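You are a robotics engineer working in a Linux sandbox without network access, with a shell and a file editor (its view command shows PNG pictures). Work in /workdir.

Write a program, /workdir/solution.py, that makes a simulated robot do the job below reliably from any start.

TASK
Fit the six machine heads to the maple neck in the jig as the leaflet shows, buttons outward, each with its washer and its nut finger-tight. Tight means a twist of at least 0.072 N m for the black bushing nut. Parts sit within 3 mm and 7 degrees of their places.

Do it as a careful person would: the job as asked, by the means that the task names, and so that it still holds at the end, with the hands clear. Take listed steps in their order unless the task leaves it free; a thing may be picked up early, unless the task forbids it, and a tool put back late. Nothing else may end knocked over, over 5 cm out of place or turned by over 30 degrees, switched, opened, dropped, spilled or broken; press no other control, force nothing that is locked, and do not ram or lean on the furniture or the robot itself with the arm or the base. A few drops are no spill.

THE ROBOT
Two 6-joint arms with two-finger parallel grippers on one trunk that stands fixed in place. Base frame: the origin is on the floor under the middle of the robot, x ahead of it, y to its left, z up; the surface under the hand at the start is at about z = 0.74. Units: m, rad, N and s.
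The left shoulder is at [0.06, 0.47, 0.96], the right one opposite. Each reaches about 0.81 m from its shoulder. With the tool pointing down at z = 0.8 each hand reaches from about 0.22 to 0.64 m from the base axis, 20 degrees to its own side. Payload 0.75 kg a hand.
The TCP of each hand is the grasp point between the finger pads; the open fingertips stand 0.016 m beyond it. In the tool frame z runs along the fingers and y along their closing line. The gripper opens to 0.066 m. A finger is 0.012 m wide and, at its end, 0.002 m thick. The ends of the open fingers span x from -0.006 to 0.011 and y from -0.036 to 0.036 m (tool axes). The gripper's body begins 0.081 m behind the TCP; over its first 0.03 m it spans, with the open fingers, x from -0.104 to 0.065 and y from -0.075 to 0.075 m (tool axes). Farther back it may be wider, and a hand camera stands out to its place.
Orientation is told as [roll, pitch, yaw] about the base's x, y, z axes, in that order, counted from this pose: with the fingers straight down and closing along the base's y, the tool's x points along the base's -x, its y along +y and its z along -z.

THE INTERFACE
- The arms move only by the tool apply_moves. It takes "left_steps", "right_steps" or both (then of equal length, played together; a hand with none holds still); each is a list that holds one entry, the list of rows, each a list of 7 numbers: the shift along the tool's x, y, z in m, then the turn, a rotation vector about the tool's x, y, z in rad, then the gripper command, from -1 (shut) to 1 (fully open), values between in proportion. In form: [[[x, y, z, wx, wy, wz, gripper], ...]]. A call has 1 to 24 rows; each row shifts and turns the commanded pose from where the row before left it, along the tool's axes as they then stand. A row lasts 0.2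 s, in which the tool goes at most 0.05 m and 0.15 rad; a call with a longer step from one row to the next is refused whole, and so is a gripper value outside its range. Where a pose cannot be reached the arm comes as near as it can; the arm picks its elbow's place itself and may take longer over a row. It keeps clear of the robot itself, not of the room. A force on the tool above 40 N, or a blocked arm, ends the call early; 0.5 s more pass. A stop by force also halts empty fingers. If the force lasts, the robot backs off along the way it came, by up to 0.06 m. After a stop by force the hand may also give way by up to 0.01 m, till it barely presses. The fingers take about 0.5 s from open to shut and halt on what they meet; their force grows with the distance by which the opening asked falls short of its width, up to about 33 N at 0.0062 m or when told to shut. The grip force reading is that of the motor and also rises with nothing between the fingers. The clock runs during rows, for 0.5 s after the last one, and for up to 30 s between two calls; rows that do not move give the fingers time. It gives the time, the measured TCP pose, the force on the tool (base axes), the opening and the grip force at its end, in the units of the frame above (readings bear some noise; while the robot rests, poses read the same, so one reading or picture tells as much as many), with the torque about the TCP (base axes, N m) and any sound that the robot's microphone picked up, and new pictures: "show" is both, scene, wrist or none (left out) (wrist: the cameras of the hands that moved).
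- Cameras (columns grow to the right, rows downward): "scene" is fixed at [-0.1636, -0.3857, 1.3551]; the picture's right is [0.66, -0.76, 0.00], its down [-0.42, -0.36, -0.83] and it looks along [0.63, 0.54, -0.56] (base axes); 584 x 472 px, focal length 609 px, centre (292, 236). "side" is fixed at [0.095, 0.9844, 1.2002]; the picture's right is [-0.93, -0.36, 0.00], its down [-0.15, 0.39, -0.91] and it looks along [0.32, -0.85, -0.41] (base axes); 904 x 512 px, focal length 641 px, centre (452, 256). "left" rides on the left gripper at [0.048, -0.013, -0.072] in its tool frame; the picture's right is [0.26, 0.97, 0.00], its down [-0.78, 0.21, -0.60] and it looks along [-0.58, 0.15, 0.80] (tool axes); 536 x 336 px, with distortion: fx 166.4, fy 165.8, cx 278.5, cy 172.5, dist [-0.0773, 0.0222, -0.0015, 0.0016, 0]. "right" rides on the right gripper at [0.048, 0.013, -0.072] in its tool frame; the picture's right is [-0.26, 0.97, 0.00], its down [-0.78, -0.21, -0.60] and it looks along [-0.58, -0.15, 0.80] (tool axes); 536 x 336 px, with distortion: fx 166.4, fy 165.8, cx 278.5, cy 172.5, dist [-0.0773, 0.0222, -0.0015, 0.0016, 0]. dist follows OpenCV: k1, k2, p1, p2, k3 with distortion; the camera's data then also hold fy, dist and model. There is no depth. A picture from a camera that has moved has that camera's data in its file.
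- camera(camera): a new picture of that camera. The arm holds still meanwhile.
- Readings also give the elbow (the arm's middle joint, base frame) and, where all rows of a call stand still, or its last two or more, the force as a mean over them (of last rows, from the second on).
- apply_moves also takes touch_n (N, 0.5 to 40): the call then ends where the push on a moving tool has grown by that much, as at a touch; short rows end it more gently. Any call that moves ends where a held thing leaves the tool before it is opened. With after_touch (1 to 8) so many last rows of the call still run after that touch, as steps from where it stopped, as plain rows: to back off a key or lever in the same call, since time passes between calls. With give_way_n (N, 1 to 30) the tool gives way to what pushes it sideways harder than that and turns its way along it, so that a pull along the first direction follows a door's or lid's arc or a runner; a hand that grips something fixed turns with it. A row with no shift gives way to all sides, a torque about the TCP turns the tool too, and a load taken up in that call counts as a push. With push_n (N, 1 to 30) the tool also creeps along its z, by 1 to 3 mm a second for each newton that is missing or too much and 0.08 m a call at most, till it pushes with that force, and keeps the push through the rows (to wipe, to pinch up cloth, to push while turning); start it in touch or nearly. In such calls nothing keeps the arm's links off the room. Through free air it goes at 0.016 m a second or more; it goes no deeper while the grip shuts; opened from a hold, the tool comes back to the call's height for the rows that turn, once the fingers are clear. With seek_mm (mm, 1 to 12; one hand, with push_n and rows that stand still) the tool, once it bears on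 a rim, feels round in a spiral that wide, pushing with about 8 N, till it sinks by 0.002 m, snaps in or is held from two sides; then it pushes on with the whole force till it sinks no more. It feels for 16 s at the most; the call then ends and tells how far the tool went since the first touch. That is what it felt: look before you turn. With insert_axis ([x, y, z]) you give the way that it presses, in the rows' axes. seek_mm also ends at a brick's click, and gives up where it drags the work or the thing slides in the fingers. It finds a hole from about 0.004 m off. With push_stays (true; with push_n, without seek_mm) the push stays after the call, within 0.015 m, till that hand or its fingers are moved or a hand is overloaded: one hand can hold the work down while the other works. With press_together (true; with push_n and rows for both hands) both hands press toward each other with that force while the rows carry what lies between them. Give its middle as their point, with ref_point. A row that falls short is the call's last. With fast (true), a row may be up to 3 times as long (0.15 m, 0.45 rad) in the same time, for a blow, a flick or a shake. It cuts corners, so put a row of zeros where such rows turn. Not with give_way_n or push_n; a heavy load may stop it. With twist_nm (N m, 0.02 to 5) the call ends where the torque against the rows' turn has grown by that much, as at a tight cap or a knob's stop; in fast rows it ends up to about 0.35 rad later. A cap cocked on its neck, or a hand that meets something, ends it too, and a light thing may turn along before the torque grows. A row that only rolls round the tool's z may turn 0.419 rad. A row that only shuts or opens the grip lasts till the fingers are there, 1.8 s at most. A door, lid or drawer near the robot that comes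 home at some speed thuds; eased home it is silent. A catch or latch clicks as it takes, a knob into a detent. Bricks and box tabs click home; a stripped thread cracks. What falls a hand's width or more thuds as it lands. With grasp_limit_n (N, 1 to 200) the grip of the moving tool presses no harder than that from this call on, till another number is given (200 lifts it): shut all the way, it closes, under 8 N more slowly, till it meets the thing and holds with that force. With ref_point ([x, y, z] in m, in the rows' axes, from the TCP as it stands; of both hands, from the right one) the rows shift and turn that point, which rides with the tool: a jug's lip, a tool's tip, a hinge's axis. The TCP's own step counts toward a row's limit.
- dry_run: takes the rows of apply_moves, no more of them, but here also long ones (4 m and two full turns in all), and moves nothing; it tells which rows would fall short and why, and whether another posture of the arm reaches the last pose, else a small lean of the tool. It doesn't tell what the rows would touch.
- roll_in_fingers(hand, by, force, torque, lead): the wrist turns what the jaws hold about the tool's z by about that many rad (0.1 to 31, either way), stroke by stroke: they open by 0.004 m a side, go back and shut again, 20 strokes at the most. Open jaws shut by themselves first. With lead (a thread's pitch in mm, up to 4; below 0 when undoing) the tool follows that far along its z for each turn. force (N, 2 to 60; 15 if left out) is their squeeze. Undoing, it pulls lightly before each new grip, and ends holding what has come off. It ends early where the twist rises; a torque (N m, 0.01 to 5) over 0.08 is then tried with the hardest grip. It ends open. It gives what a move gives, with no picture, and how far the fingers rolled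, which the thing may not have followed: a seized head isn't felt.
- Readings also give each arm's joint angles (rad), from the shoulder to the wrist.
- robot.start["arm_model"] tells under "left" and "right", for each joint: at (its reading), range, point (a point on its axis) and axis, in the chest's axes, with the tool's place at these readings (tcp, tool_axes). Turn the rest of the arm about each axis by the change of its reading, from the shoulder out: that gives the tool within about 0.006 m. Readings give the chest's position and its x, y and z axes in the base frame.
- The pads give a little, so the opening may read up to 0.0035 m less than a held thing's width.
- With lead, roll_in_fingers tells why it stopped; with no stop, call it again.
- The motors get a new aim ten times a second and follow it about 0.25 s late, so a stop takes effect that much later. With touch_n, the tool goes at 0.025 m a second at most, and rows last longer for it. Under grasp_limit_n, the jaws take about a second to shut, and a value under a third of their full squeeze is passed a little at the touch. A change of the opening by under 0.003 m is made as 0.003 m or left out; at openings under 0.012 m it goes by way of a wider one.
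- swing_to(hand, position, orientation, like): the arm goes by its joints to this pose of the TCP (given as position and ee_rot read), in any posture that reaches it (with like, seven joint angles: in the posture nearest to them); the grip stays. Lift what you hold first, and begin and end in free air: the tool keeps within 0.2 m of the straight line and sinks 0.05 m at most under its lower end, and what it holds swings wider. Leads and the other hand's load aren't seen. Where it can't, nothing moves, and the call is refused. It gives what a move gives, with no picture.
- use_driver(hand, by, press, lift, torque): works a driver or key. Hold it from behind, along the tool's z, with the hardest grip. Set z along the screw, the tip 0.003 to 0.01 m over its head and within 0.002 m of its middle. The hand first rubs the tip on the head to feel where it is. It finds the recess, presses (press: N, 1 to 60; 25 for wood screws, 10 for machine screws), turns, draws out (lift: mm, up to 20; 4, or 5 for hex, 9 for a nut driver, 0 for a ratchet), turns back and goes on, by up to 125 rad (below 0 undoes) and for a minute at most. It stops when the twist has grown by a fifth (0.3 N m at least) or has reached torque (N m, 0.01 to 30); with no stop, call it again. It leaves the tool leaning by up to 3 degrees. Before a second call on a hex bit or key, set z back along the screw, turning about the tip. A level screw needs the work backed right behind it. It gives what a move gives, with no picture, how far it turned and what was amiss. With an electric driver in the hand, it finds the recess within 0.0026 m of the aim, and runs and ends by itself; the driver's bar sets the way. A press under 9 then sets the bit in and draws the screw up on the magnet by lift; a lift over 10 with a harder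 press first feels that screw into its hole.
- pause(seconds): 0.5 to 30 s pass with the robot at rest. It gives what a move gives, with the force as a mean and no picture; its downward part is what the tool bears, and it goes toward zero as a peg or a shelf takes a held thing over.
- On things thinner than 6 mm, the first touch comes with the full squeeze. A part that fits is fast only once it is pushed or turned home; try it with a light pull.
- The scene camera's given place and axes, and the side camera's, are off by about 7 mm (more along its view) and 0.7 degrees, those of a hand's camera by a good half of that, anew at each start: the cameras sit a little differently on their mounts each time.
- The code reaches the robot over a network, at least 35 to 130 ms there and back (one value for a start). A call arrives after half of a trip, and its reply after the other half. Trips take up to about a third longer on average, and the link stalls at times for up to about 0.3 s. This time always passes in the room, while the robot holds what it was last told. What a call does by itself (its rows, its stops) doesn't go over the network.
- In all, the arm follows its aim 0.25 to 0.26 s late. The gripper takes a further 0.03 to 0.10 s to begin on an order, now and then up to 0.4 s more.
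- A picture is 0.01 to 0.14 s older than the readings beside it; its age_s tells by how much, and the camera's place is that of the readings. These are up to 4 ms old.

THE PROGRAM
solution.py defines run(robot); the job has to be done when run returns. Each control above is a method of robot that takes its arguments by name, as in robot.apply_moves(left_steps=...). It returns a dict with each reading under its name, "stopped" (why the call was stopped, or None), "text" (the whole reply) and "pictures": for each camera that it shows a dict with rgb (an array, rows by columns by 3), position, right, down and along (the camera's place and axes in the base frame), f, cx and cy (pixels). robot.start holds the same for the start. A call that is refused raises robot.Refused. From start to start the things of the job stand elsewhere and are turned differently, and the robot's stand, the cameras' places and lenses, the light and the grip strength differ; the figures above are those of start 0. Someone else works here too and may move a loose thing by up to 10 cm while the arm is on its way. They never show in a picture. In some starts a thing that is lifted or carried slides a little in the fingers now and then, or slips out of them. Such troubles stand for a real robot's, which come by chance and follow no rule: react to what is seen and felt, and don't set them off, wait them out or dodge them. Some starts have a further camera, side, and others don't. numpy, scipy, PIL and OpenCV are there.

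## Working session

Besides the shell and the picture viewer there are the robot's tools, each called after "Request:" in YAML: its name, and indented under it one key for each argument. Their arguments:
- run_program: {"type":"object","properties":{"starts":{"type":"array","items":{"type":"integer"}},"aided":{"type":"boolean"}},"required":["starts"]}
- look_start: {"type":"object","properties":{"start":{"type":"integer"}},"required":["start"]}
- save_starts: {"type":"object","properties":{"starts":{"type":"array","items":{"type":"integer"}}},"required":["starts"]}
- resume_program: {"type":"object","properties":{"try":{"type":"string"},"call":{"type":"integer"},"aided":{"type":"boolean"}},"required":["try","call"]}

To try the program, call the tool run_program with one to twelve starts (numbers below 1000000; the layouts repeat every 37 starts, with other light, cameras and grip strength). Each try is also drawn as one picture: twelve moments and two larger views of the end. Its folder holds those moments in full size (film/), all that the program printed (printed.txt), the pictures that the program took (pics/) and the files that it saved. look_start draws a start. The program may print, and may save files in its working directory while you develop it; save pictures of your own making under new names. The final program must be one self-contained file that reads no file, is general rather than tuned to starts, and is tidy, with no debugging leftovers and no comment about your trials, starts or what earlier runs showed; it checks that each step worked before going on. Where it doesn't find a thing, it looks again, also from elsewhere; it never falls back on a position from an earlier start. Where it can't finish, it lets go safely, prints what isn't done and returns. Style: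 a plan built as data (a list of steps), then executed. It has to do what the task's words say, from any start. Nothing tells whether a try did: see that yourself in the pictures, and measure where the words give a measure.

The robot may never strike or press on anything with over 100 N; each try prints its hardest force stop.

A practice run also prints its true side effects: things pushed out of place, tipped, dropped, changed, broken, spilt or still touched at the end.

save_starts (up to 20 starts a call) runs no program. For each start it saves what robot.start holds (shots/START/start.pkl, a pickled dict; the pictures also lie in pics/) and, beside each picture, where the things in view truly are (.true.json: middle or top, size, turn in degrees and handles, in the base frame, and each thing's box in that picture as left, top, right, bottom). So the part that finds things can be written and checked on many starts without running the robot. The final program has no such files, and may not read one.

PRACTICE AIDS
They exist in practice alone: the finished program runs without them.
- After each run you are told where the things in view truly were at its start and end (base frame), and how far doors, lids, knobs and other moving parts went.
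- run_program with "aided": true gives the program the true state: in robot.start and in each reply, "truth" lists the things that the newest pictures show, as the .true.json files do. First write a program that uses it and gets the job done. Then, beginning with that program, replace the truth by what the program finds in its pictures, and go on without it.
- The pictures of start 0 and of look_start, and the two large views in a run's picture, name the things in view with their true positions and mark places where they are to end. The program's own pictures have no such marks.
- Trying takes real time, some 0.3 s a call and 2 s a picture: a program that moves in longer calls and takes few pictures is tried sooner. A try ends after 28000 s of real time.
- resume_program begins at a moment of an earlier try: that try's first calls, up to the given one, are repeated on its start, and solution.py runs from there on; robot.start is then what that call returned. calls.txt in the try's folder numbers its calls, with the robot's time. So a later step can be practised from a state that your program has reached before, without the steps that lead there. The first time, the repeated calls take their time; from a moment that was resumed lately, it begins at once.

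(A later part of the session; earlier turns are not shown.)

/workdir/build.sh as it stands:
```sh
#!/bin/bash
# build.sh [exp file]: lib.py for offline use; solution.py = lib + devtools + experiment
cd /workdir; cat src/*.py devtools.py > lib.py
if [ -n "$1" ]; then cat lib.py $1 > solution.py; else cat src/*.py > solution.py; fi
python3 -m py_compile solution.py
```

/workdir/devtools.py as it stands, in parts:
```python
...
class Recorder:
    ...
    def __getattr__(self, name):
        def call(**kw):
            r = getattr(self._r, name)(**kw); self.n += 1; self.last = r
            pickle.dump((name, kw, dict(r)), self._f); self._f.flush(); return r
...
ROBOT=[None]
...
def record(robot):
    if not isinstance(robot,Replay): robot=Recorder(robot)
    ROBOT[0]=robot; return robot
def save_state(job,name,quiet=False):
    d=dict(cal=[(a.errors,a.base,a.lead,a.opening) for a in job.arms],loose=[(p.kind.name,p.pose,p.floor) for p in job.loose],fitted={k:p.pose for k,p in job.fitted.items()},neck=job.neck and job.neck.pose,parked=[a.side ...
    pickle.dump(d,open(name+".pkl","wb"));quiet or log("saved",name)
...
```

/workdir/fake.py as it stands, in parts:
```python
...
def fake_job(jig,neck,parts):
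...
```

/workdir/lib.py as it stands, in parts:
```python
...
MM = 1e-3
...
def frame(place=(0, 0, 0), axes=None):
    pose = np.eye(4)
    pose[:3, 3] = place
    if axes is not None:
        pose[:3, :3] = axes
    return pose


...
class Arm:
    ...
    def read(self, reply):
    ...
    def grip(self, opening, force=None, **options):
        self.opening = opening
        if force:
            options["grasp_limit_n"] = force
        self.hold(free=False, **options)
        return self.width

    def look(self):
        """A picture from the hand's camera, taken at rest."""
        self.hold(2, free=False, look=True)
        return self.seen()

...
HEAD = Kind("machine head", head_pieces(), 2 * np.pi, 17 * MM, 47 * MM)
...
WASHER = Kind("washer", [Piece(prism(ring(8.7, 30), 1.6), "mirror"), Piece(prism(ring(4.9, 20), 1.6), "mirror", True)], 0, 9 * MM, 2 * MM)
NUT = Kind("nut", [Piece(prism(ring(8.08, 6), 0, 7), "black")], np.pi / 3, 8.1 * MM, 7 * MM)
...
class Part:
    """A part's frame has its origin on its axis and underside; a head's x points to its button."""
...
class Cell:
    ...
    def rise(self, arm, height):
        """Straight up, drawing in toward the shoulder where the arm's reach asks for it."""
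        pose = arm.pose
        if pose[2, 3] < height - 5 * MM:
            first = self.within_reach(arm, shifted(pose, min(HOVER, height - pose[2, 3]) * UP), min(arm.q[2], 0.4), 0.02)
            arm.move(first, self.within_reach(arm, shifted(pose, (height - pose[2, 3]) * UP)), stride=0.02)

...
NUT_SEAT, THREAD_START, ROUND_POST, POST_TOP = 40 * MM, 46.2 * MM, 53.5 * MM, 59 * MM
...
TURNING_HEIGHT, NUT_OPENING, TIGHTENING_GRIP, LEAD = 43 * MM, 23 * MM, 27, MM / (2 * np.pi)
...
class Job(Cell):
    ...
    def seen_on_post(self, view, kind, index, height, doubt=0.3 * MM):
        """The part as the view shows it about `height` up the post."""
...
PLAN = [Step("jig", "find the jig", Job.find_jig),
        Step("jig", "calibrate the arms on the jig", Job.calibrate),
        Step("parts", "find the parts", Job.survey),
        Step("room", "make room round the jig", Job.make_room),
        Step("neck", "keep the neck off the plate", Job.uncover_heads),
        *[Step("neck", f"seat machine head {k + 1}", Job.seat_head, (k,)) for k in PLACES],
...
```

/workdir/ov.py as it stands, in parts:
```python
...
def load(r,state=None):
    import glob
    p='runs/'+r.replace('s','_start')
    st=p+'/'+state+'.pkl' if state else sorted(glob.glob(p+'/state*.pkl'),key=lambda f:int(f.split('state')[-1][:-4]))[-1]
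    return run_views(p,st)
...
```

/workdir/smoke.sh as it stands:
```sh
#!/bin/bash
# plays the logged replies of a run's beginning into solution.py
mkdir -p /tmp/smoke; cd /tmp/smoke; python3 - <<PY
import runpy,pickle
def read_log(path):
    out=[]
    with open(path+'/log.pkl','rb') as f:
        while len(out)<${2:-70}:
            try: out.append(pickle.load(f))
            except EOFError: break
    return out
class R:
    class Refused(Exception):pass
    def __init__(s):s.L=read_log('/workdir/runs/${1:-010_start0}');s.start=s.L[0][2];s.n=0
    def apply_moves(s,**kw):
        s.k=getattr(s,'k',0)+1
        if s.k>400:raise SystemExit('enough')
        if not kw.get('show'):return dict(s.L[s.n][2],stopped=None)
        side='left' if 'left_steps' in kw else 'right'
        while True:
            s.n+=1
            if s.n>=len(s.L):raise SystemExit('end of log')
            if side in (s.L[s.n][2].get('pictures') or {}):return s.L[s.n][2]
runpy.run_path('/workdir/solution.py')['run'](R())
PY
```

```bash
cd /workdir && cat > exp.py <<'E'
_run=run
class Enough(Exception):pass
def run(robot):
    global attempt,log
    at,plain,began=attempt,log,time.time()
    mode=dict(partial=False)
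    def log(*a):
        plain(*a)
        if time.time()-began>8400:raise RuntimeError('real time is up')
        if mode['partial'] and len(a)>8 and isinstance(a[0],str) and a[0].strip()[:1].isdigit() and float(a[0])>1.9:raise Enough()
    def attempt(job,what,*a):
        n=ROBOT[0].n
        if not what.startswith('seat') or len(job.fitted)<int(what[-1]):log('==',what,round(ROBOT[0].last['t']),'real',round(time.time()-began))
        pick=int(abs(robot.start['left_position'][0])*1e4)%3
        full=('12','23','13')[pick] if job.arms[0].base[0,3]<-.54 else ('15','26','34')[pick]
        mode['partial']=what.startswith('tighten') and what[-1] not in full
        try:ok=at(job,what,*a)
        except Enough:
            mode['partial']=False;arm=job.arms['right_steps' in ROBOT[0].kw];arm.grip(NUT_OPENING);job.rise(arm,0.075);view=arm.look();ok=True
            for h in (THREAD_START-2.3*MM,THREAD_START):job.seen_on_post(view,NUT,int(what[-1])-1,h,0.7*MM)
        mode['partial']=False
        if ROBOT[0].n>n:save_state(job,f'state{ROBOT[0].n}',quiet=True)
        return ok
    try:_run(record(robot))
    except Exception:traceback.print_exc(file=sys.stdout)
    plain('cpu',round(time.process_time()))
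    print(' '*2000+'.')
E
python3 - <<'E'
s=open('/workdir/devtools.py').read()
s=s.replace("r = getattr(self._r, name)(**kw); self.n += 1; self.last = r","r = getattr(self._r, name)(**kw); self.n += 1; self.last = r; self.kw = kw; r['real'] = time.time()")
open('/workdir/devtools.py','w').write(s)
E
./build.sh exp.py && ./smoke.sh | tail -3; cat > t73.py <<'E'
"""exp.py on the fake robot"""
import fake,lib
from fake import *
d=pickle.load(open('runs/010_start0/surveyed.pkl','rb'));K={k.name:k for k in(HEAD,WASHER,NUT)}
R,j=fake_job((.463,-.045),frame([.128,-.014,0]),[Part(K[k],p) for k,p in d['loose']])
os.chdir('/tmp/smoke');rec=lib.record(R)
for a in j.arms:a.robot=rec
j.robot=rec;lib.record=lambda r:rec;lib.Job=type('J',(lib.Job,),dict(__new__=lambda c,r:j));lib.PLAN=lib.PLAN[2:]
exec(open('/workdir/exp.py').read(),lib.__dict__);lib.run(rec)
E
python3 t73.py | grep -v "^\[[0-9]*\]   " | tail -32 | cut -c1-150
```

```text
[38] == keep the neck off the plate 221 real 28
[38] == seat machine head 1 221 real 28
[38] carry machine head 1.0 left 18 237 78 [-94.4, 240.9, 0.5] [22.0, 42.0, 12.0]
[358] == start nut 1 0 real 13
[358] carry nut 0.6 right 0 52 38 [-132.8, -140.6, -0.6] [22.0, -42.0, 40.0]
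[380] == tighten nut 1 0 real 14
[380] strokes 0.8 right 180.0 0 135
[534] == start nut 2 0 real 14
[534] carry nut 1.0 right 6 45 45 [-1.9, -154.9, -0.3] [22.0, 0.0, 40.0]
[570] == tighten nut 2 0 real 15
[570] strokes 1.3 right 120.0 12 105
[603] == start nut 3 0 real 15
[603] carry nut 1.8 left 18 7 -22 [-81.2, 151.4, -0.0] [22.0, 42.0, 40.0]
[627] == tighten nut 3 0 real 16
[627] strokes 2.4 right 60.0 18 75
[684] == start nut 4 0 real 16
[684] carry nut 3.4 left 36 38 -60 [-133.7, 199.7, 0.6] [-22.0, -42.0, 40.0]
[709] == tighten nut 4 0 real 17
[709] strokes 0.8 right 180.0 0 135
[761] == start nut 5 0 real 17
[761] carry nut 2.1 left 18 38 -60 [-79.5, 281.6, -0.2] [-22.0, 0.0, 40.0]
[784] == tighten nut 5 0 real 18
[784] strokes 0.8 right 180.0 0 135
[935] == start nut 6 0 real 18
start nut 6: no nut is found within reach
[935] == recover 0 real 19
[935] == start nut 6 0 real 19
[949] survey [0, 0, 0] []
[949] carry nut 1.0 right 12 45 52 [-1.9, -154.9, 0.0] [-22.0, 42.0, 40.0]
[973] == tighten nut 6 0 real 20
[973] strokes 1.4 right 120.0 12 112
[1006] == stand clear 0 real 20
All six machine heads are fitted.
[1011] cpu 19
                                                                                                                                                      
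end of log
```

Request:
run_program:
  starts: [3,6,7,9,11,17,22,23,25,27,31,36]
  aided: true

```text
start 3: the program ran to its end; ended at 904 s after 433 calls; force stops 1, the hardest at 40 N; side effects: none; picture: runs/028_start3/film.png
truly, at the start (base frame, m): maple guitar neck middle [0.575, 0.27, 0.753], turned -91.0 degrees; black machine head middle [0.346, 0.545, 0.763], turned 55.0 degrees; steel washer middle [0.34, 0.199, 0.741], turned 124.0 degrees; black machine head middle [0.37, 0.408, 0.763], turned -167.0 degrees; steel washer middle [0.291, 0.174, 0.741], turned 77.0 degrees; black machine head middle [0.279, 0.451, 0.763], turned -26.0 degrees; steel washer middle [0.298, 0.095, 0.749], turned 93.0 degrees; black machine head middle [0.299, 0.27, 0.763], turned 19.0 degrees; steel washer middle [0.268, -0.022, 0.741], turned 88.0 degrees; black machine head middle [0.375, 0.316, 0.763], turned 25.0 degrees; steel washer middle [0.436, -0.167, 0.741], turned 51.0 degrees; black machine head middle [0.364, 0.126, 0.763], turned 173.0 degrees; steel washer middle [0.299, -0.114, 0.749], turned 92.0 degrees; black bushing nut middle [0.373, -0.13, 0.743], turned 127.0 degrees; black bushing nut middle [0.369, 0.052, 0.743], turned 99.0 degrees; black bushing nut middle [0.379, -0.035, 0.743], turned 18.0 degrees
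truly, at the end (base frame, m): maple guitar neck middle [0.435, 0.079, 0.77], turned -119.0 degrees; black machine head middle [0.499, -0.087, 0.775], turned -90.0 degrees; steel washer middle [0.358, -0.103, 0.779], turned 45.0 degrees; black machine head middle [0.354, -0.086, 0.747], turned -130.0 degrees; steel washer middle [0.291, 0.174, 0.741], turned 77.0 degrees; black machine head middle [0.376, -0.081, 0.75], turned -98.0 degrees; steel washer middle [0.298, 0.095, 0.749], turned 93.0 degrees; black machine head middle [0.363, -0.033, 0.75], turned -158.0 degrees; steel washer middle [0.314, -0.092, 0.777], turned 51.0 degrees; black machine head middle [0.501, -0.036, 0.779], turned -75.0 degrees; steel washer middle [0.276, -0.137, 0.778], turned -4.0 degrees; black machine head middle [0.373, -0.11, 0.776], turned -111.0 degrees; steel washer middle [0.299, -0.114, 0.749], turned 92.0 degrees; black bushing nut middle [0.373, -0.13, 0.743], turned 127.0 degrees; black bushing nut middle [0.369, 0.052, 0.743], turned 99.0 degrees; black bushing nut middle [0.36, -0.038, 0.743], turned -13.0 degrees

recover: the left arm was stopped on its way: stopped in row 6 (left hand): the arm was blocked; the commanded pose is now the measured one
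[427] == recover 890 real 900
recover: the washer slipped out of the fingers
[428] == stand clear 893 real 911
Not done: fit washer 3, fit washer 4, fit washer 5, fit washer 6, start nut 1, tighten nut 1, start nut 2, tighten nut 2, start nut 3, tighten nut 3, start nut 4, tighten nut 4, start nut 5, tighten nut 5, start nut 6, tighten nut 6
[433] cpu 48
                                                                                                                                                                                                                                                                                                                                                                                                                                                                                                                                                                                                                                                                                                                                                                                                                                                                                                                                                                                                                                                                                                                                                                                                                                                                                                                                                                                                                                                                                                                                                                                                                                                                                                                                                                                                                                                                                                                                                                                                                                                                                .

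start 6: the program ran to its end; ended at 1484 s after 639 calls; force stops 0; side effects: none; picture: runs/028_start6/film.png
truly, at the start (base frame, m): maple guitar neck middle [0.651, 0.089, 0.753], turned -90.0 degrees; black machine head middle [0.414, 0.42, 0.763], turned -113.0 degrees; steel washer middle [0.345, 0.089, 0.746], turned 88.0 degrees; black machine head middle [0.412, 0.303, 0.763], turned -8.0 degrees; steel washer middle [0.406, 0.06, 0.741], turned 73.0 degrees; black machine head middle [0.363, 0.37, 0.763], turned 89.0 degrees; steel washer middle [0.332, -0.024, 0.741], turned 96.0 degrees; black machine head middle [0.397, 0.496, 0.763], turned 18.0 degrees; steel washer middle [0.423, 0.024, 0.741], turned 85.0 degrees; black machine head middle [0.43, 0.222, 0.763], turned 27.0 degrees; steel washer middle [0.332, -0.06, 0.741], turned 82.0 degrees; black machine head middle [0.415, -0.111, 0.763], turned -47.0 degrees; steel washer middle [0.391, -0.177, 0.741], turned 118.0 degrees; black bushing nut middle [0.369, 0.271, 0.743], turned -52.0 degrees; black bushing nut middle [0.441, 0.059, 0.743], turned 171.0 degrees; black bushing nut middle [0.352, 0.158, 0.743], turned -96.0 degrees
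truly, at the end (base frame, m): maple guitar neck middle [0.51, 0.143, 0.778], turned -89.0 degrees; black machine head middle [0.55, -0.095, 0.775], turned -90.0 degrees; steel washer middle [0.345, 0.089, 0.746], turned 88.0 degrees; black machine head middle [0.55, -0.137, 0.775], turned -89.0 degrees; steel washer middle [0.534, -0.053, 0.78], turned 68.0 degrees; black machine head middle [0.474, -0.096, 0.775], turned 90.0 degrees; steel washer middle [0.49, -0.138, 0.78], turned -30.0 degrees; black machine head middle [0.475, -0.137, 0.775], turned 90.0 degrees; steel washer middle [0.533, -0.095, 0.78], turned 54.0 degrees; black machine head middle [0.474, -0.053, 0.775], turned 90.0 degrees; steel washer middle [0.489, -0.096, 0.78], turned -70.0 degrees; black machine head middle [0.549, -0.053, 0.775], turned -90.0 degrees; steel washer middle [0.534, -0.137, 0.78], turned 105.0 degrees; black bushing nut middle [0.369, 0.271, 0.743], turned -52.0 degrees; black bushing nut middle [0.441, 0.059, 0.743], turned 171.0 degrees; black bushing nut middle [0.352, 0.158, 0.743], turned -96.0 degrees
 == recover 1474 real 1458
[636] == fit washer 6 1474 real 1458
fit washer 6: no washer is found within reach
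[636] == recover 1474 real 1458
[636] == fit washer 6 1474 real 1458
fit washer 6: no washer is found within reach
[636] == recover 1474 real 1458
[636] == stand clear 1474 real 1458
Not done: fit washer 6, start nut 1, tighten nut 1, start nut 2, tighten nut 2, start nut 3, tighten nut 3, start nut 4, tighten nut 4, start nut 5, tighten nut 5, start nut 6, tighten nut 6
[639] cpu 159
                                                                                                                                                                                                                                                                                                                                                                                                                                                                                                                                                                                                                                                                                                                                                                                                                                                                                                                                                                                                                                                                                                                                                                                                                                                                                                                                                                                                                                                                                                                                                                                                                                                                                                                                                                                                                                                                                                                                                                                                                                                                                .

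start 7: the program ran to its end; ended at 774 s after 332 calls; force stops 0; side effects: none; picture: runs/028_start7/film.png
truly, at the start (base frame, m): maple guitar neck middle [0.734, 0.256, 0.753], turned -89.0 degrees; black machine head middle [0.565, 0.598, 0.763], turned -127.0 degrees; steel washer middle [0.531, 0.184, 0.741], turned 79.0 degrees; black machine head middle [0.486, 0.253, 0.763], turned -166.0 degrees; steel washer middle [0.49, 0.006, 0.741], turned 89.0 degrees; black machine head middle [0.506, 0.347, 0.763], turned -26.0 degrees; steel washer middle [0.486, 0.118, 0.741], turned 111.0 degrees; black machine head middle [0.423, 0.254, 0.763], turned -79.0 degrees; steel washer middle [0.488, -0.068, 0.741], turned 95.0 degrees; black machine head middle [0.441, 0.425, 0.763], turned 102.0 degrees; steel washer middle [0.43, -0.046, 0.741], turned 88.0 degrees; black machine head middle [0.5, 0.457, 0.763], turned -8.0 degrees; steel washer middle [0.49, -0.186, 0.741], turned 60.0 degrees; black bushing nut middle [0.516, -0.028, 0.743], turned 179.0 degrees; black bushing nut middle [0.452, 0.184, 0.743], turned -155.0 degrees; black bushing nut middle [0.531, 0.121, 0.743], turned -150.0 degrees
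truly, at the end (base frame, m): maple guitar neck middle [0.75, 0.255, 0.753], turned -93.0 degrees; black machine head middle [0.574, -0.003, 0.775], turned 90.0 degrees; steel washer middle [0.531, 0.184, 0.741], turned 79.0 degrees; black machine head middle [0.574, -0.087, 0.775], turned 89.0 degrees; steel washer middle [0.49, 0.006, 0.741], turned 89.0 degrees; black machine head middle [0.65, -0.045, 0.775], turned -91.0 degrees; steel washer middle [0.486, 0.118, 0.741], turned 111.0 degrees; black machine head middle [0.649, -0.087, 0.775], turned -90.0 degrees; steel washer middle [0.488, -0.068, 0.741], turned 95.0 degrees; black machine head middle [0.574, -0.045, 0.775], turned 89.0 degrees; steel washer middle [0.43, -0.046, 0.741], turned 88.0 degrees; black machine head middle [0.65, -0.003, 0.775], turned -91.0 degrees; steel washer middle [0.49, -0.186, 0.741], turned 60.0 degrees; black bushing nut middle [0.516, -0.028, 0.743], turned 179.0 degrees; black bushing nut middle [0.452, 0.184, 0.743], turned -155.0 degrees; black bushing nut middle [0.531, 0.121, 0.743], turned -150.0 degrees
60.3, -0.8, -5.5, -5.8, -55.2] 0.99
lay the heel on its rest: the neck is out of reach
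[327] == recover 764 real 743
[327] == stand clear 764 real 743
Not done: lay the heel on its rest, lower the neck over the posts, align the neck, fit washer 1, fit washer 2, fit washer 3, fit washer 4, fit washer 5, fit washer 6, start nut 1, tighten nut 1, start nut 2, tighten nut 2, start nut 3, tighten nut 3, start nut 4, tighten nut 4, start nut 5, tighten nut 5, start nut 6, tighten nut 6
[332] cpu 49
                                                                                                                                                                                                                                                                                                                                                                                                                                                                                                                                                                                                                                                                                                                                                                                                                                                                                                                                                                                                                                                                                                                                                                                                                                                                                                                                                                                                                                                                                                                                                                                                                                                                                                                                                                                                                                                                                                                                                                                                                                                                     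           .

start 9: the program ran to its end; ended at 2399 s after 1362 calls; force stops 0; side effects: none; picture: runs/028_start9/film.png
truly, at the start (base frame, m): maple guitar neck middle [0.684, 0.269, 0.753], turned -90.0 degrees; black machine head middle [0.42, 0.556, 0.763], turned 43.0 degrees; steel washer middle [0.48, 0.149, 0.741], turned 110.0 degrees; black machine head middle [0.368, 0.569, 0.763], turned 176.0 degrees; steel washer middle [0.476, 0.249, 0.741], turned 76.0 degrees; black machine head middle [0.475, 0.616, 0.763], turned 103.0 degrees; steel washer middle [0.431, 0.177, 0.741], turned 80.0 degrees; black machine head middle [0.48, 0.433, 0.763], turned -144.0 degrees; steel washer middle [0.365, 0.065, 0.741], turned 89.0 degrees; black machine head middle [0.416, 0.288, 0.763], turned -24.0 degrees; steel washer middle [0.456, 0.059, 0.741], turned 79.0 degrees; black machine head middle [0.383, 0.362, 0.763], turned 41.0 degrees; steel washer middle [0.4, -0.068, 0.741], turned 93.0 degrees; black bushing nut middle [0.434, 0.223, 0.743], turned 178.0 degrees; black bushing nut middle [0.451, 0.019, 0.743], turned 126.0 degrees; black bushing nut middle [0.457, -0.04, 0.743], turned -151.0 degrees
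truly, at the end (base frame, m): maple guitar neck middle [0.56, 0.294, 0.778], turned -90.0 degrees; black machine head middle [0.6, 0.096, 0.776], turned -93.0 degrees; steel washer middle [0.584, 0.055, 0.78], turned 83.0 degrees; black machine head middle [0.524, 0.098, 0.775], turned 90.0 degrees; steel washer middle [0.54, 0.013, 0.78], turned 110.0 degrees; black machine head middle [0.525, 0.014, 0.775], turned 87.0 degrees; steel washer middle [0.541, 0.055, 0.78], turned 116.0 degrees; black machine head middle [0.599, 0.013, 0.776], turned -92.0 degrees; steel washer middle [0.584, 0.097, 0.78], turned 81.0 degrees; black machine head middle [0.6, 0.055, 0.775], turned -92.0 degrees; steel washer middle [0.584, 0.014, 0.78], turned 27.0 degrees; black machine head middle [0.525, 0.055, 0.775], turned 90.0 degrees; steel washer middle [0.539, 0.097, 0.78], turned 107.0 degrees; black bushing nut middle [0.54, 0.013, 0.788], turned -164.0 degrees; black bushing nut middle [0.584, 0.097, 0.784], turned 110.0 degrees; black bushing nut middle [0.584, 0.055, 0.788], turned -157.0 degrees
], 110.0, 0)
[1350]   1.79 0 120 [0.2, 0.2, 0.3] [0.2, 0.2, 0.3] [-1.0, -0.7, 0.4] [13.2] [13.2] 0.04  ([21.0, 46.5, 44.2], 110.0, 0)
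[1354]   2.13 0 120 [-0.2, 0.9, 0.8] [-0.2, 0.9, 0.8] [-1.2, -0.7, 0.6] [13.2] [13.2] 0.09  ([21.0, 46.5, 44.2], 110.0, 0)
[1357]   on post nut [-0.4, 0.0, 43.8] 24 0.66 ([21.0, 46.5, 44.2], 110.0, 0)
[1357]   on post nut [-0.5, 1.0, 45.3] 23 0.69 ([21.0, 46.5, 44.2], 110.0, 0)
[1357] == stand clear 2390 real 3132
All six machine heads are fitted.
[1362] cpu 86
                                                                                                                                                                                                                                                                                                                                                                                                                                                                                                                                                                                                                                                                                                                                                                                                                                                                                                                                                                                                                                                                                                                                                                                                                                                                                                                                                                                                                                                                                                                                                                                                                                                                                                                                                                                                                                                                                                                                                                                                                                                                                .

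start 11: the program ran to its end; ended at 1313 s after 411 calls; force stops 0; side effects: none; picture: runs/028_start11/film.png
truly, at the start (base frame, m): maple guitar neck middle [0.655, 0.177, 0.753], turned -89.0 degrees; black machine head middle [0.365, 0.586, 0.763], turned 80.0 degrees; steel washer middle [0.334, 0.181, 0.741], turned 109.0 degrees; black machine head middle [0.422, 0.353, 0.763], turned -1.0 degrees; steel washer middle [0.347, 0.104, 0.749], turned 88.0 degrees; black machine head middle [0.405, 0.104, 0.763], turned 27.0 degrees; steel washer middle [0.347, 0.047, 0.749], turned 85.0 degrees; black machine head middle [0.401, 0.263, 0.763], turned -103.0 degrees; steel washer middle [0.335, -0.025, 0.741], turned 89.0 degrees; black machine head middle [0.347, 0.329, 0.763], turned 88.0 degrees; steel washer middle [0.44, -0.14, 0.741], turned 102.0 degrees; black machine head middle [0.396, 0.002, 0.763], turned -163.0 degrees; steel washer middle [0.402, -0.107, 0.741], turned 90.0 degrees; black bushing nut middle [0.586, 0.308, 0.743], turned -21.0 degrees; black bushing nut middle [0.396, 0.176, 0.743], turned 96.0 degrees; black bushing nut middle [0.406, -0.07, 0.743], turned 81.0 degrees
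truly, at the end (base frame, m): maple guitar neck middle [0.655, 0.177, 0.753], turned -89.0 degrees; black machine head middle [0.474, -0.003, 0.775], turned 91.0 degrees; steel washer middle [0.334, 0.181, 0.741], turned 109.0 degrees; black machine head middle [0.55, -0.087, 0.775], turned -90.0 degrees; steel washer middle [0.347, 0.104, 0.749], turned 88.0 degrees; black machine head middle [0.55, -0.045, 0.775], turned -90.0 degrees; steel washer middle [0.347, 0.047, 0.749], turned 85.0 degrees; black machine head middle [0.348, 0.229, 0.748], turned 46.0 degrees; steel washer middle [0.335, -0.025, 0.741], turned 89.0 degrees; black machine head middle [0.475, -0.046, 0.775], turned 91.0 degrees; steel washer middle [0.44, -0.14, 0.741], turned 102.0 degrees; black machine head middle [0.55, -0.003, 0.775], turned -90.0 degrees; steel washer middle [0.402, -0.107, 0.741], turned 90.0 degrees; black bushing nut middle [0.586, 0.308, 0.743], turned -21.0 degrees; black bushing nut middle [0.396, 0.176, 0.743], turned 96.0 degrees; black bushing nut middle [0.406, -0.07, 0.743], turned 81.0 degrees
o machine head is found within reach
[407] == recover 1275 real 1458
[407] == stand clear 1275 real 1458
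Not done: seat machine head 6, refine the calibration, lay the heel on its rest, lower the neck over the posts, align the neck, fit washer 1, fit washer 2, fit washer 3, fit washer 4, fit washer 5, fit washer 6, start nut 1, tighten nut 1, start nut 2, tighten nut 2, start nut 3, tighten nut 3, start nut 4, tighten nut 4, start nut 5, tighten nut 5, start nut 6, tighten nut 6
[411] cpu 274
                                                                                                                                                                                                                                                                                                                                                                                                                                                                                                                                                                                                                                                                                                                                                                                                                                                                                                                                                                                                                                                                                                                                                                                                                                                                                                                                                                                                                                                                                                                                                                                                                                                                                                                                                                                                                                                                                                                                                                                                                                                                                .

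start 17: the program ran to its end; ended at 1286 s after 604 calls; force stops 0; side effects: none; picture: runs/028_start17/film.png
truly, at the start (base frame, m): maple guitar neck middle [0.671, 0.176, 0.753], turned -88.0 degrees; black machine head middle [0.462, 0.351, 0.763], turned -17.0 degrees; steel washer middle [0.463, 0.062, 0.741], turned 118.0 degrees; black machine head middle [0.448, 0.24, 0.763], turned 98.0 degrees; steel washer middle [0.438, 0.017, 0.741], turned 89.0 degrees; black machine head middle [0.427, 0.442, 0.763], turned -26.0 degrees; steel washer middle [0.398, 0.019, 0.749], turned 90.0 degrees; black machine head middle [0.408, 0.286, 0.763], turned -82.0 degrees; steel washer middle [0.398, -0.042, 0.749], turned 94.0 degrees; black machine head middle [0.486, 0.144, 0.763], turned 16.0 degrees; steel washer middle [0.398, -0.077, 0.749], turned 90.0 degrees; black machine head middle [0.369, 0.179, 0.763], turned 95.0 degrees; steel washer middle [0.495, -0.165, 0.741], turned 69.0 degrees; black bushing nut middle [0.396, 0.224, 0.743], turned -94.0 degrees; black bushing nut middle [0.435, 0.145, 0.743], turned 17.0 degrees; black bushing nut middle [0.451, -0.027, 0.743], turned 119.0 degrees
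truly, at the end (base frame, m): maple guitar neck middle [0.403, 0.234, 0.76], turned -78.0 degrees; black machine head middle [0.599, -0.003, 0.775], turned -90.0 degrees; steel washer middle [0.481, -0.037, 0.769], turned 124.0 degrees; black machine head middle [0.524, -0.091, 0.777], turned 95.0 degrees; steel washer middle [0.445, 0.021, 0.741], turned 81.0 degrees; black machine head middle [0.599, -0.045, 0.775], turned -90.0 degrees; steel washer middle [0.584, -0.087, 0.754], turned 103.0 degrees; black machine head middle [0.49, -0.024, 0.765], turned -33.0 degrees; steel washer middle [0.398, -0.042, 0.749], turned 94.0 degrees; black machine head middle [0.491, 0.037, 0.748], turned -12.0 degrees; steel washer middle [0.583, -0.088, 0.756], turned 103.0 degrees; black machine head middle [0.525, -0.044, 0.776], turned 88.0 degrees; steel washer middle [0.585, -0.087, 0.753], turned 58.0 degrees; black bushing nut middle [0.396, 0.224, 0.743], turned -94.0 degrees; black bushing nut middle [0.435, 0.145, 0.743], turned 17.0 degrees; black bushing nut middle [0.451, -0.027, 0.743], turned 119.0 degrees
her [0.0, 0.0, 38.5] 0 0.0 ([20.3, -39.1, 15.5], 103.0, 0)
[599] looked round [22.0, -42.0, 38.0] [0, 5, 1] []
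fit washer 1: the washer is not on its post
[599] == recover 1270 real 1285
[599] == stand clear 1270 real 1285
Not done: fit washer 1, fit washer 2, fit washer 3, fit washer 4, fit washer 5, fit washer 6, start nut 1, tighten nut 1, start nut 2, tighten nut 2, start nut 3, tighten nut 3, start nut 4, tighten nut 4, start nut 5, tighten nut 5, start nut 6, tighten nut 6
[604] cpu 117
                                                                                                                                                                                                                                                                                                                                                                                                                                                                                                                                                                                                                                                                                                                                                                                                                                                                                                                                                                                                                                                                                                                                                                                                                                                                                                                                                                                                                                                                                                                                                                                                                                                                                                                                                                                                                                                                                                                                                                                                                                                                                .

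start 22: the program ran to its end; ended at 2589 s after 1401 calls; force stops 0; side effects: none; picture: runs/028_start22/film.png
truly, at the start (base frame, m): maple guitar neck middle [0.622, 0.248, 0.753], turned -91.0 degrees; black machine head middle [0.477, 0.654, 0.763], turned 135.0 degrees; steel washer middle [0.401, 0.173, 0.741], turned 108.0 degrees; black machine head middle [0.38, 0.444, 0.763], turned -78.0 degrees; steel washer middle [0.437, 0.196, 0.741], turned 90.0 degrees; black machine head middle [0.36, 0.378, 0.763], turned -148.0 degrees; steel washer middle [0.364, 0.132, 0.741], turned 91.0 degrees; black machine head middle [0.402, 0.509, 0.763], turned -99.0 degrees; steel washer middle [0.387, -0.042, 0.741], turned 63.0 degrees; black machine head middle [0.385, 0.321, 0.763], turned -89.0 degrees; steel washer middle [0.418, -0.104, 0.741], turned 94.0 degrees; black machine head middle [0.428, 0.255, 0.763], turned -88.0 degrees; steel washer middle [0.326, -0.119, 0.741], turned 70.0 degrees; black bushing nut middle [0.32, 0.529, 0.743], turned 74.0 degrees; black bushing nut middle [0.354, 0.252, 0.743], turned 1.0 degrees; black bushing nut middle [0.337, 0.21, 0.743], turned 29.0 degrees
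truly, at the end (base frame, m): maple guitar neck middle [0.511, 0.244, 0.778], turned -90.0 degrees; black machine head middle [0.55, -0.038, 0.776], turned -93.0 degrees; steel washer middle [0.534, 0.047, 0.78], turned 79.0 degrees; black machine head middle [0.474, -0.036, 0.775], turned 87.0 degrees; steel washer middle [0.534, 0.006, 0.78], turned 17.0 degrees; black machine head middle [0.55, 0.004, 0.775], turned -93.0 degrees; steel washer middle [0.49, 0.005, 0.78], turned 79.0 degrees; black machine head middle [0.474, 0.006, 0.776], turned 87.0 degrees; steel washer middle [0.534, -0.037, 0.78], turned -5.0 degrees; black machine head middle [0.474, 0.048, 0.775], turned 87.0 degrees; steel washer middle [0.49, -0.037, 0.78], turned 116.0 degrees; black machine head middle [0.55, 0.047, 0.775], turned -92.0 degrees; steel washer middle [0.49, 0.047, 0.78], turned -35.0 degrees; black bushing nut middle [0.49, 0.005, 0.784], turned -73.0 degrees; black bushing nut middle [0.49, -0.037, 0.788], turned 76.0 degrees; black bushing nut middle [0.49, 0.047, 0.788], turned -74.0 degrees
)
[1389]   1.79 0 120 [-0.5, 0.6, -0.4] [-0.5, 0.6, -0.4] [-0.3, -0.8, -0.2] [13.2] [13.2] -0.02  ([-13.5, 43.7, 48.7], 46.0, 1)
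[1393]   2.13 0 120 [-0.6, -0.5, 0.1] [-0.6, -0.5, 0.1] [-0.2, -0.1, -0.1] [13.2] [13.2] 0.06  ([-13.5, 43.7, 48.7], -74.0, 0)
[1396]   on post nut [0.1, -0.2, 44.1] 17 0.95 ([-13.5, 43.7, 48.7], -74.0, 0)
[1396]   on post nut [0.2, 0.7, 45.7] 17 0.92 ([-13.5, 43.7, 48.7], -74.0, 0)
[1396] == stand clear 2580 real 3169
All six machine heads are fitted.
[1401] cpu 95
                                                                                                                                                                                                                                                                                                                                                                                                                                                                                                                                                                                                                                                                                                                                                                                                                                                                                                                                                                                                                                                                                                                                                                                                                                                                                                                                                                                                                                                                                                                                                                                                                                                                                                                                                                                                                                                                                                                                                                                                                                                                                .

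start 23: the program ran to its end; ended at 4123 s after 2537 calls; force stops 0; side effects: none; picture: runs/028_start23/film.png
truly, at the start (base frame, m): maple guitar neck middle [0.689, 0.128, 0.753], turned -89.0 degrees; black machine head middle [0.461, 0.344, 0.763], turned 12.0 degrees; steel washer middle [0.408, 0.163, 0.741], turned 83.0 degrees; black machine head middle [0.441, 0.546, 0.763], turned -73.0 degrees; steel washer middle [0.48, -0.066, 0.741], turned 79.0 degrees; black machine head middle [0.394, 0.387, 0.763], turned 117.0 degrees; steel washer middle [0.414, 0.046, 0.741], turned 93.0 degrees; black machine head middle [0.451, 0.261, 0.763], turned -23.0 degrees; steel washer middle [0.467, -0.131, 0.741], turned 66.0 degrees; black machine head middle [0.363, 0.325, 0.763], turned 140.0 degrees; steel washer middle [0.491, -0.172, 0.741], turned 109.0 degrees; black machine head middle [0.449, 0.18, 0.763], turned -169.0 degrees; steel washer middle [0.467, -0.221, 0.741], turned 72.0 degrees; black bushing nut middle [0.457, 0.1, 0.743], turned 77.0 degrees; black bushing nut middle [0.448, -0.183, 0.743], turned 1.0 degrees; black bushing nut middle [0.454, 0.011, 0.743], turned 128.0 degrees
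truly, at the end (base frame, m): maple guitar neck middle [0.562, 0.144, 0.778], turned -90.0 degrees; black machine head middle [0.524, -0.053, 0.775], turned 88.0 degrees; steel washer middle [0.54, -0.053, 0.78], turned 152.0 degrees; black machine head middle [0.6, -0.095, 0.775], turned -89.0 degrees; steel washer middle [0.584, -0.095, 0.78], turned 101.0 degrees; black machine head middle [0.524, -0.094, 0.775], turned 87.0 degrees; steel washer middle [0.539, -0.095, 0.78], turned 75.0 degrees; black machine head middle [0.6, -0.054, 0.776], turned -93.0 degrees; black machine head middle [0.524, -0.137, 0.775], turned 89.0 degrees; steel washer middle [0.54, -0.137, 0.78], turned 90.0 degrees; black machine head middle [0.6, -0.138, 0.776], turned -92.0 degrees; steel washer middle [0.584, -0.053, 0.78], turned 111.0 degrees; black bushing nut middle [0.54, -0.053, 0.788], turned 38.0 degrees; black bushing nut middle [0.54, -0.137, 0.788], turned -119.0 degrees; black bushing nut middle [0.584, -0.137, 0.784], turned 123.0 degrees; black bushing nut middle [0.584, -0.053, 0.784], turned 39.0 degrees
58.0, 0)
[2525]   1.87 0 60 [-1.1, 0.2, 1.0] [-1.1, 0.2, 1.0] [-0.6, -0.4, 0.9] [13.2] [13.2] 0.02  ([-28.1, 43.8, 47.1], 97.0, 0)
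[2529]   2.04 0 60 [-1.0, -0.6, 0.7] [-1.0, -0.6, 0.7] [-0.7, -0.3, 0.5] [13.2] [13.2] -0.05  ([-28.1, 43.8, 47.1], 37.0, 1)
[2532]   on post nut [-0.1, -0.4, 43.8] 7 0.62 ([-27.1, 43.8, 47.1], 38.0, 0)
[2532]   on post nut [-0.9, -0.3, 45.3] 5 0.58 ([-27.1, 43.8, 47.1], 38.0, 0)
[2532] == stand clear 4113 real 5579
All six machine heads are fitted.
[2537] cpu 127
                                                                                                                                                                                                                                                                                                                                                                                                                                                                                                                                                                                                                                                                                                                                                                                                                                                                                                                                                                                                                                                                                                                                                                                                                                                                                                                                                                                                                                                                                                                                                                                                                                                                                                                                                                                                                                                                                                                                                                                                                                                                                .

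start 25: the program ran to its end; ended at 3395 s after 1725 calls; force stops 1, the hardest at 40 N; side effects: none; picture: runs/028_start25/film.png
truly, at the start (base frame, m): maple guitar neck middle [0.684, 0.216, 0.753], turned -91.0 degrees; black machine head middle [0.38, 0.325, 0.763], turned -18.0 degrees; steel washer middle [0.469, 0.055, 0.741], turned 58.0 degrees; black machine head middle [0.394, 0.44, 0.763], turned 89.0 degrees; steel washer middle [0.452, 0.16, 0.741], turned 117.0 degrees; black machine head middle [0.45, 0.574, 0.763], turned 159.0 degrees; steel washer middle [0.412, 0.067, 0.741], turned 90.0 degrees; black machine head middle [0.449, 0.478, 0.763], turned 3.0 degrees; steel washer middle [0.369, 0.091, 0.741], turned 90.0 degrees; black machine head middle [0.446, 0.308, 0.763], turned -77.0 degrees; steel washer middle [0.479, -0.008, 0.741], turned 110.0 degrees; black machine head middle [0.412, 0.393, 0.763], turned -87.0 degrees; steel washer middle [0.383, -0.067, 0.741], turned 81.0 degrees; black bushing nut middle [0.447, -0.098, 0.743], turned 16.0 degrees; black bushing nut middle [0.499, 0.267, 0.743], turned 96.0 degrees; black bushing nut middle [0.486, -0.135, 0.743], turned -38.0 degrees
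truly, at the end (base frame, m): maple guitar neck middle [0.561, 0.244, 0.778], turned -90.0 degrees; black machine head middle [0.599, 0.005, 0.776], turned -92.0 degrees; steel washer middle [0.584, -0.037, 0.78], turned -56.0 degrees; black machine head middle [0.524, 0.006, 0.775], turned 88.0 degrees; steel washer middle [0.584, 0.048, 0.78], turned 161.0 degrees; black machine head middle [0.525, -0.037, 0.775], turned 89.0 degrees; steel washer middle [0.54, 0.005, 0.78], turned 4.0 degrees; black machine head middle [0.6, 0.047, 0.775], turned -90.0 degrees; steel washer middle [0.584, 0.005, 0.78], turned 88.0 degrees; black machine head middle [0.599, -0.037, 0.776], turned -92.0 degrees; steel washer middle [0.54, -0.037, 0.78], turned 31.0 degrees; black machine head middle [0.525, 0.047, 0.775], turned 90.0 degrees; steel washer middle [0.54, 0.047, 0.78], turned -68.0 degrees; black bushing nut middle [0.54, -0.037, 0.788], turned 47.0 degrees; black bushing nut middle [0.584, 0.047, 0.788], turned 23.0 degrees; black bushing nut middle [0.584, -0.037, 0.784], turned -9.0 degrees
art nut 6: no nut is found within reach
[1721] == recover 3358 real 4257
[1721] == start nut 6 3358 real 4257
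start nut 6: no nut is found within reach
[1721] == recover 3358 real 4257
[1721] == start nut 6 3358 real 4257
start nut 6: no nut is found within reach
[1721] == recover 3358 real 4257
[1721] == start nut 6 3358 real 4257
start nut 6: no nut is found within reach
[1721] == recover 3358 real 4257
[1721] == stand clear 3358 real 4257
Not done: start nut 6, tighten nut 6
[1725] cpu 253
                                                                                                                                                                                                                                                                                                                                                                                                                                                                                                                                                                                                                                                                                                                                                                                                                                                                                                                                                                                                                                                                                                                                                                                                                                                                                                                                                                                                                                                                                                                                                                                                                                                                                                                                                                                                                                                                                                                                                                                                                                                                                .

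start 27: the program ran to its end; ended at 1187 s after 583 calls; force stops 2, the hardest at 40 N; side effects: none; picture: runs/028_start27/film.png
truly, at the start (base frame, m): maple guitar neck middle [0.693, 0.229, 0.753], turned -89.0 degrees; black machine head middle [0.38, 0.521, 0.763], turned 103.0 degrees; steel washer middle [0.435, 0.196, 0.741], turned 62.0 degrees; black machine head middle [0.435, 0.625, 0.763], turned 11.0 degrees; steel washer middle [0.438, 0.043, 0.741], turned 81.0 degrees; black machine head middle [0.466, 0.516, 0.763], turned 49.0 degrees; steel washer middle [0.398, 0.063, 0.749], turned 89.0 degrees; black machine head middle [0.457, 0.371, 0.763], turned 129.0 degrees; steel washer middle [0.44, -0.05, 0.741], turned 64.0 degrees; black machine head middle [0.47, 0.443, 0.763], turned -138.0 degrees; steel washer middle [0.481, 0.05, 0.741], turned 93.0 degrees; black machine head middle [0.428, 0.254, 0.763], turned -97.0 degrees; steel washer middle [0.427, -0.1, 0.741], turned 55.0 degrees; black bushing nut middle [0.458, -0.141, 0.743], turned -163.0 degrees; black bushing nut middle [0.491, 0.192, 0.743], turned 1.0 degrees; black bushing nut middle [0.452, 0.155, 0.743], turned 120.0 degrees
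truly, at the end (base frame, m): maple guitar neck middle [0.557, 0.244, 0.78], turned -89.0 degrees; black machine head middle [0.525, 0.006, 0.78], turned 87.0 degrees; steel washer middle [0.584, 0.047, 0.781], turned -7.0 degrees; black machine head middle [0.6, -0.037, 0.775], turned -90.0 degrees; steel washer middle [0.584, -0.037, 0.781], turned 55.0 degrees; black machine head middle [0.599, 0.047, 0.775], turned -90.0 degrees; steel washer middle [0.54, 0.047, 0.783], turned 38.0 degrees; black machine head middle [0.525, -0.037, 0.776], turned 90.0 degrees; steel washer middle [0.541, 0.005, 0.783], turned 72.0 degrees; black machine head middle [0.599, 0.005, 0.775], turned -90.0 degrees; steel washer middle [0.583, 0.006, 0.781], turned 83.0 degrees; black machine head middle [0.523, 0.046, 0.78], turned 94.0 degrees; steel washer middle [0.54, -0.037, 0.783], turned 62.0 degrees; black bushing nut middle [0.458, -0.141, 0.743], turned -163.0 degrees; black bushing nut middle [0.491, 0.192, 0.743], turned 1.0 degrees; black bushing nut middle [0.452, 0.155, 0.743], turned 120.0 degrees
topped on its way: stopped in row 5 (left hand): the force on the tool passed its limit at 40 N (the readings are from after the stop); the commanded pose is now the measured one
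[576] == recover 1173 real 1162
recover: the washer slipped out of the fingers
[578] == stand clear 1178 real 1168
Not done: fit washer 6, start nut 1, tighten nut 1, start nut 2, tighten nut 2, start nut 3, tighten nut 3, start nut 4, tighten nut 4, start nut 5, tighten nut 5, start nut 6, tighten nut 6
[583] cpu 69
                                                                                                                                                                                                                                                                                                                                                                                                                                                                                                                                                                                                                                                                                                                                                                                                                                                                                                                                                                                                                                                                                                                                                                                                                                                                                                                                                                                                                                                                                                                                                                                                                                                                                                                                                                                                                                                                                                                                                                                                                                                                                .

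start 31: the program ran to its end; ended at 1392 s after 404 calls; force stops 0; side effects: none; picture: runs/028_start31/film.png
truly, at the start (base frame, m): maple guitar neck middle [0.626, 0.265, 0.753], turned -88.0 degrees; black machine head middle [0.428, 0.364, 0.763], turned 18.0 degrees; steel washer middle [0.326, 0.237, 0.741], turned 109.0 degrees; black machine head middle [0.342, 0.474, 0.763], turned -113.0 degrees; steel washer middle [0.371, 0.243, 0.741], turned 125.0 degrees; black machine head middle [0.407, 0.646, 0.763], turned 125.0 degrees; steel washer middle [0.41, 0.094, 0.741], turned 93.0 degrees; black machine head middle [0.411, 0.161, 0.763], turned 127.0 degrees; steel washer middle [0.393, 0.046, 0.741], turned 79.0 degrees; black machine head middle [0.352, 0.377, 0.763], turned 141.0 degrees; steel washer middle [0.462, -0.093, 0.741], turned 79.0 degrees; black machine head middle [0.397, 0.467, 0.763], turned 1.0 degrees; steel washer middle [0.325, -0.117, 0.741], turned 120.0 degrees; black bushing nut middle [0.427, -0.148, 0.743], turned 143.0 degrees; black bushing nut middle [0.427, 0.01, 0.743], turned -164.0 degrees; black bushing nut middle [0.398, 0.31, 0.743], turned -130.0 degrees
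truly, at the end (base frame, m): maple guitar neck middle [0.626, 0.265, 0.753], turned -88.0 degrees; black machine head middle [0.549, 0.005, 0.775], turned -90.0 degrees; steel washer middle [0.326, 0.237, 0.741], turned 109.0 degrees; black machine head middle [0.55, 0.047, 0.775], turned -90.0 degrees; steel washer middle [0.371, 0.243, 0.741], turned 125.0 degrees; black machine head middle [0.475, 0.005, 0.775], turned 90.0 degrees; steel washer middle [0.41, 0.094, 0.741], turned 93.0 degrees; black machine head middle [0.549, -0.036, 0.775], turned -90.0 degrees; steel washer middle [0.393, 0.046, 0.741], turned 79.0 degrees; black machine head middle [0.474, 0.047, 0.775], turned 90.0 degrees; steel washer middle [0.462, -0.093, 0.741], turned 79.0 degrees; black machine head middle [0.394, 0.394, 0.763], turned 2.0 degrees; steel washer middle [0.325, -0.117, 0.741], turned 120.0 degrees; black bushing nut middle [0.427, -0.148, 0.743], turned 143.0 degrees; black bushing nut middle [0.427, 0.01, 0.743], turned -164.0 degrees; black bushing nut middle [0.398, 0.31, 0.743], turned -130.0 degrees
o machine head is found within reach
[400] == recover 1355 real 1468
[400] == stand clear 1355 real 1468
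Not done: seat machine head 6, refine the calibration, lay the heel on its rest, lower the neck over the posts, align the neck, fit washer 1, fit washer 2, fit washer 3, fit washer 4, fit washer 5, fit washer 6, start nut 1, tighten nut 1, start nut 2, tighten nut 2, start nut 3, tighten nut 3, start nut 4, tighten nut 4, start nut 5, tighten nut 5, start nut 6, tighten nut 6
[404] cpu 314
                                                                                                                                                                                                                                                                                                                                                                                                                                                                                                                                                                                                                                                                                                                                                                                                                                                                                                                                                                                                                                                                                                                                                                                                                                                                                                                                                                                                                                                                                                                                                                                                                                                                                                                                                                                                                                                                                                                                                                                                                                                                                .

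start 36: the program ran to its end; ended at 2073 s after 750 calls; force stops 1, the hardest at 40 N; side effects: none; picture: runs/028_start36/film.png
truly, at the start (base frame, m): maple guitar neck middle [0.685, 0.206, 0.753], turned -90.0 degrees; black machine head middle [0.427, 0.281, 0.763], turned 171.0 degrees; steel washer middle [0.463, 0.102, 0.741], turned 87.0 degrees; black machine head middle [0.447, 0.51, 0.763], turned -128.0 degrees; steel washer middle [0.453, 0.143, 0.741], turned 81.0 degrees; black machine head middle [0.432, 0.608, 0.763], turned 142.0 degrees; steel washer middle [0.472, -0.019, 0.741], turned 108.0 degrees; black machine head middle [0.395, 0.391, 0.763], turned -155.0 degrees; steel washer middle [0.437, 0.02, 0.741], turned 95.0 degrees; black machine head middle [0.46, 0.389, 0.763], turned 1.0 degrees; steel washer middle [0.472, -0.101, 0.741], turned 108.0 degrees; black machine head middle [0.391, 0.21, 0.763], turned 76.0 degrees; steel washer middle [0.412, -0.134, 0.741], turned 76.0 degrees; black bushing nut middle [0.443, 0.055, 0.743], turned 94.0 degrees; black bushing nut middle [0.479, 0.032, 0.743], turned -108.0 degrees; black bushing nut middle [0.479, 0.316, 0.743], turned 95.0 degrees
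truly, at the end (base frame, m): maple guitar neck middle [0.546, 0.204, 0.766], turned -114.0 degrees; black machine head middle [0.599, 0.005, 0.775], turned -89.0 degrees; steel washer middle [0.45, -0.012, 0.771], turned 9.0 degrees; black machine head middle [0.599, -0.037, 0.775], turned -90.0 degrees; steel washer middle [0.486, 0.014, 0.772], turned 12.0 degrees; black machine head middle [0.412, -0.029, 0.765], turned 3.0 degrees; steel washer middle [0.487, -0.026, 0.741], turned 62.0 degrees; black machine head middle [0.426, 0.009, 0.764], turned 16.0 degrees; steel washer middle [0.43, -0.05, 0.771], turned 51.0 degrees; black machine head middle [0.495, 0.028, 0.767], turned -31.0 degrees; black machine head middle [0.447, 0.047, 0.763], turned -2.0 degrees; steel washer middle [0.583, 0.048, 0.754], turned -21.0 degrees; black bushing nut middle [0.428, 0.067, 0.743], turned 70.0 degrees; black bushing nut middle [0.413, 0.039, 0.743], turned -59.0 degrees; black bushing nut middle [0.479, 0.316, 0.743], turned 95.0 degrees; black bushing nut middle [0.409, -0.016, 0.743], turned 180.0 degrees
, 4, 2] [('nut', [-133.8, 62.2, 0.5], np.float64(0.88), '')]
[746] survey [0, 4, 2] [('nut', [-133.9, 62.2, 0.8], np.float64(0.88), '')]
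fit washer 3: no washer is found within reach
[746] == recover 2034 real 2003
[746] == stand clear 2034 real 2003
Not done: fit washer 3, fit washer 4, fit washer 5, fit washer 6, start nut 1, tighten nut 1, start nut 2, tighten nut 2, start nut 3, tighten nut 3, start nut 4, tighten nut 4, start nut 5, tighten nut 5, start nut 6, tighten nut 6
[750] cpu 359
                                                                                                                                                                                                                                                                                                                                                                                                                                                                                                                                                                                                                                                                                                                                                                                                                                                                                                                                                                                                                                                                                                                                                                                                                                                                                                                                                                                                                                                                                                                                                                                                                                                                                                                                                                                                                                                                                                                                                                                                                                                                                .
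```

```bash
cd /workdir && for s in 3 6 7 9 11 17 22 23 25 27 31 36; do echo "--- $s"; awk '/^\[[0-9]+\]/{n=$1} !/^\[/ && NF>2 {print n, substr($0,1,90)}' runs/028_start$s/printed.txt | awk '{k=$0; sub(/^[^ ]+ /,"",k); if(k==p){c++}else{if(c)printf " (+%d)",c; printf "%s%s", (NR>1?"\n":""), $0; c=0}; p=k} END{print ""}' | grep -v "Not done" | head -14; done
```

```text
--- 3
[152] seat machine head 4: a machine head does not sit in its pocket
[423] fit washer 3: the washer slipped out of the fingers
[423] recover: the left arm was stopped on its way: stopped in row 6 (left hand): the arm was bl (+1)
[427] recover: the washer slipped out of the fingers
--- 6
[566] fit washer 6: the washer is not where it was (+3)
[636] fit washer 6: no washer is found within reach (+3)
--- 7
[316] lay the heel on its rest: the fingers missed the neck
[321] lay the heel on its rest: the neck is out of reach (+6)
--- 9
[1357] All six machine heads are fitted.
--- 11
[109] seat machine head 2: the machine head does not go into its pocket
[210] seat machine head 4: the machine head does not come down on the bench
[276] seat machine head 6: no machine head is found within reach
[300] seat machine head 6: the machine head slipped out of the fingers
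[366] seat machine head 6: the machine head is not where it was
[366] seat machine head 6: no machine head is found within reach (+4)
--- 17
[177] seat machine head 4: the machine head does not come down on the bench
[365] fit washer 1: the fingers missed the washer
[375] fit washer 1: the washer slipped out of the fingers (+1)
[409] recover: the right arm was stopped on its way: stopped in row 19 (right hand): the held th
[470] fit washer 1: the washer is not on its post
[478] fit washer 1: the washer is not where it was
[532] fit washer 1: the washer is not on its post
[548] fit washer 1: the fingers missed the washer
[599] fit washer 1: the washer is not on its post
--- 22
[342] fit washer 2: the washer slipped out of the fingers
[469] fit washer 5: the washer slipped out of the fingers
[539] fit washer 6: the washer does not sit well in the fingers
[808] tighten nut 1: the nut is not tight on its washer
[1290] tighten nut 5: the nut is not tight on its washer
[1396] All six machine heads are fitted.
--- 23
[128] seat machine head 2: the machine head does not sit well in the fingers
[275] seat machine head 5: the machine head does not sit well in the fingers
[574] fit washer 5: the washer is not where it was
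[618] fit washer 6: the washer slipped out of the fingers
[1309] tighten nut 3: the nut is not tight on its washer (+2)
[2532] All six machine heads are fitted.
--- 25
[342] fit washer 1: the fingers missed the washer (+1)
[458] fit washer 3: the washer is not where it was
[554] fit washer 5: the left arm was stopped on its way: stopped in row 3 (left hand): the held 
[1497] start nut 5: no nut is found within reach
[1640] start nut 6: no nut is found within reach (+7)
--- 27
[370] fit washer 2: the washer slipped out of the fingers
[482] fit washer 5: the fingers missed the washer (+1)
[508] fit washer 5: the washer slipped out of the fingers
[572] fit washer 6: the washer slipped out of the fingers
[572] recover: the left arm was stopped on its way: stopped in row 3 (left hand): the force on t
[574] recover: the left arm was stopped on its way: stopped in row 5 (left hand): the force on t
[576] recover: the washer slipped out of the fingers
--- 31
[75] seat machine head 2: the machine head slipped out of the fingers
[168] seat machine head 3: the machine head does not go into its pocket
[312] seat machine head 6: no machine head is found within reach (+7)
--- 36
[350] fit washer 2: the fingers missed the washer
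[357] fit washer 2: the washer is not where it was
[366] fit washer 2: the washer slipped out of the fingers
[439] fit washer 3: the washer slipped out of the fingers
[439] recover: the left arm was stopped on its way: stopped in row 18 (left hand): the held thin
[479] fit washer 3: the fingers missed the washer
[491] fit washer 3: the washer is not where it was
[549] fit washer 3: the washer is not on its post (+1)
[654] fit washer 3: no washer is found within reach (+2)
```

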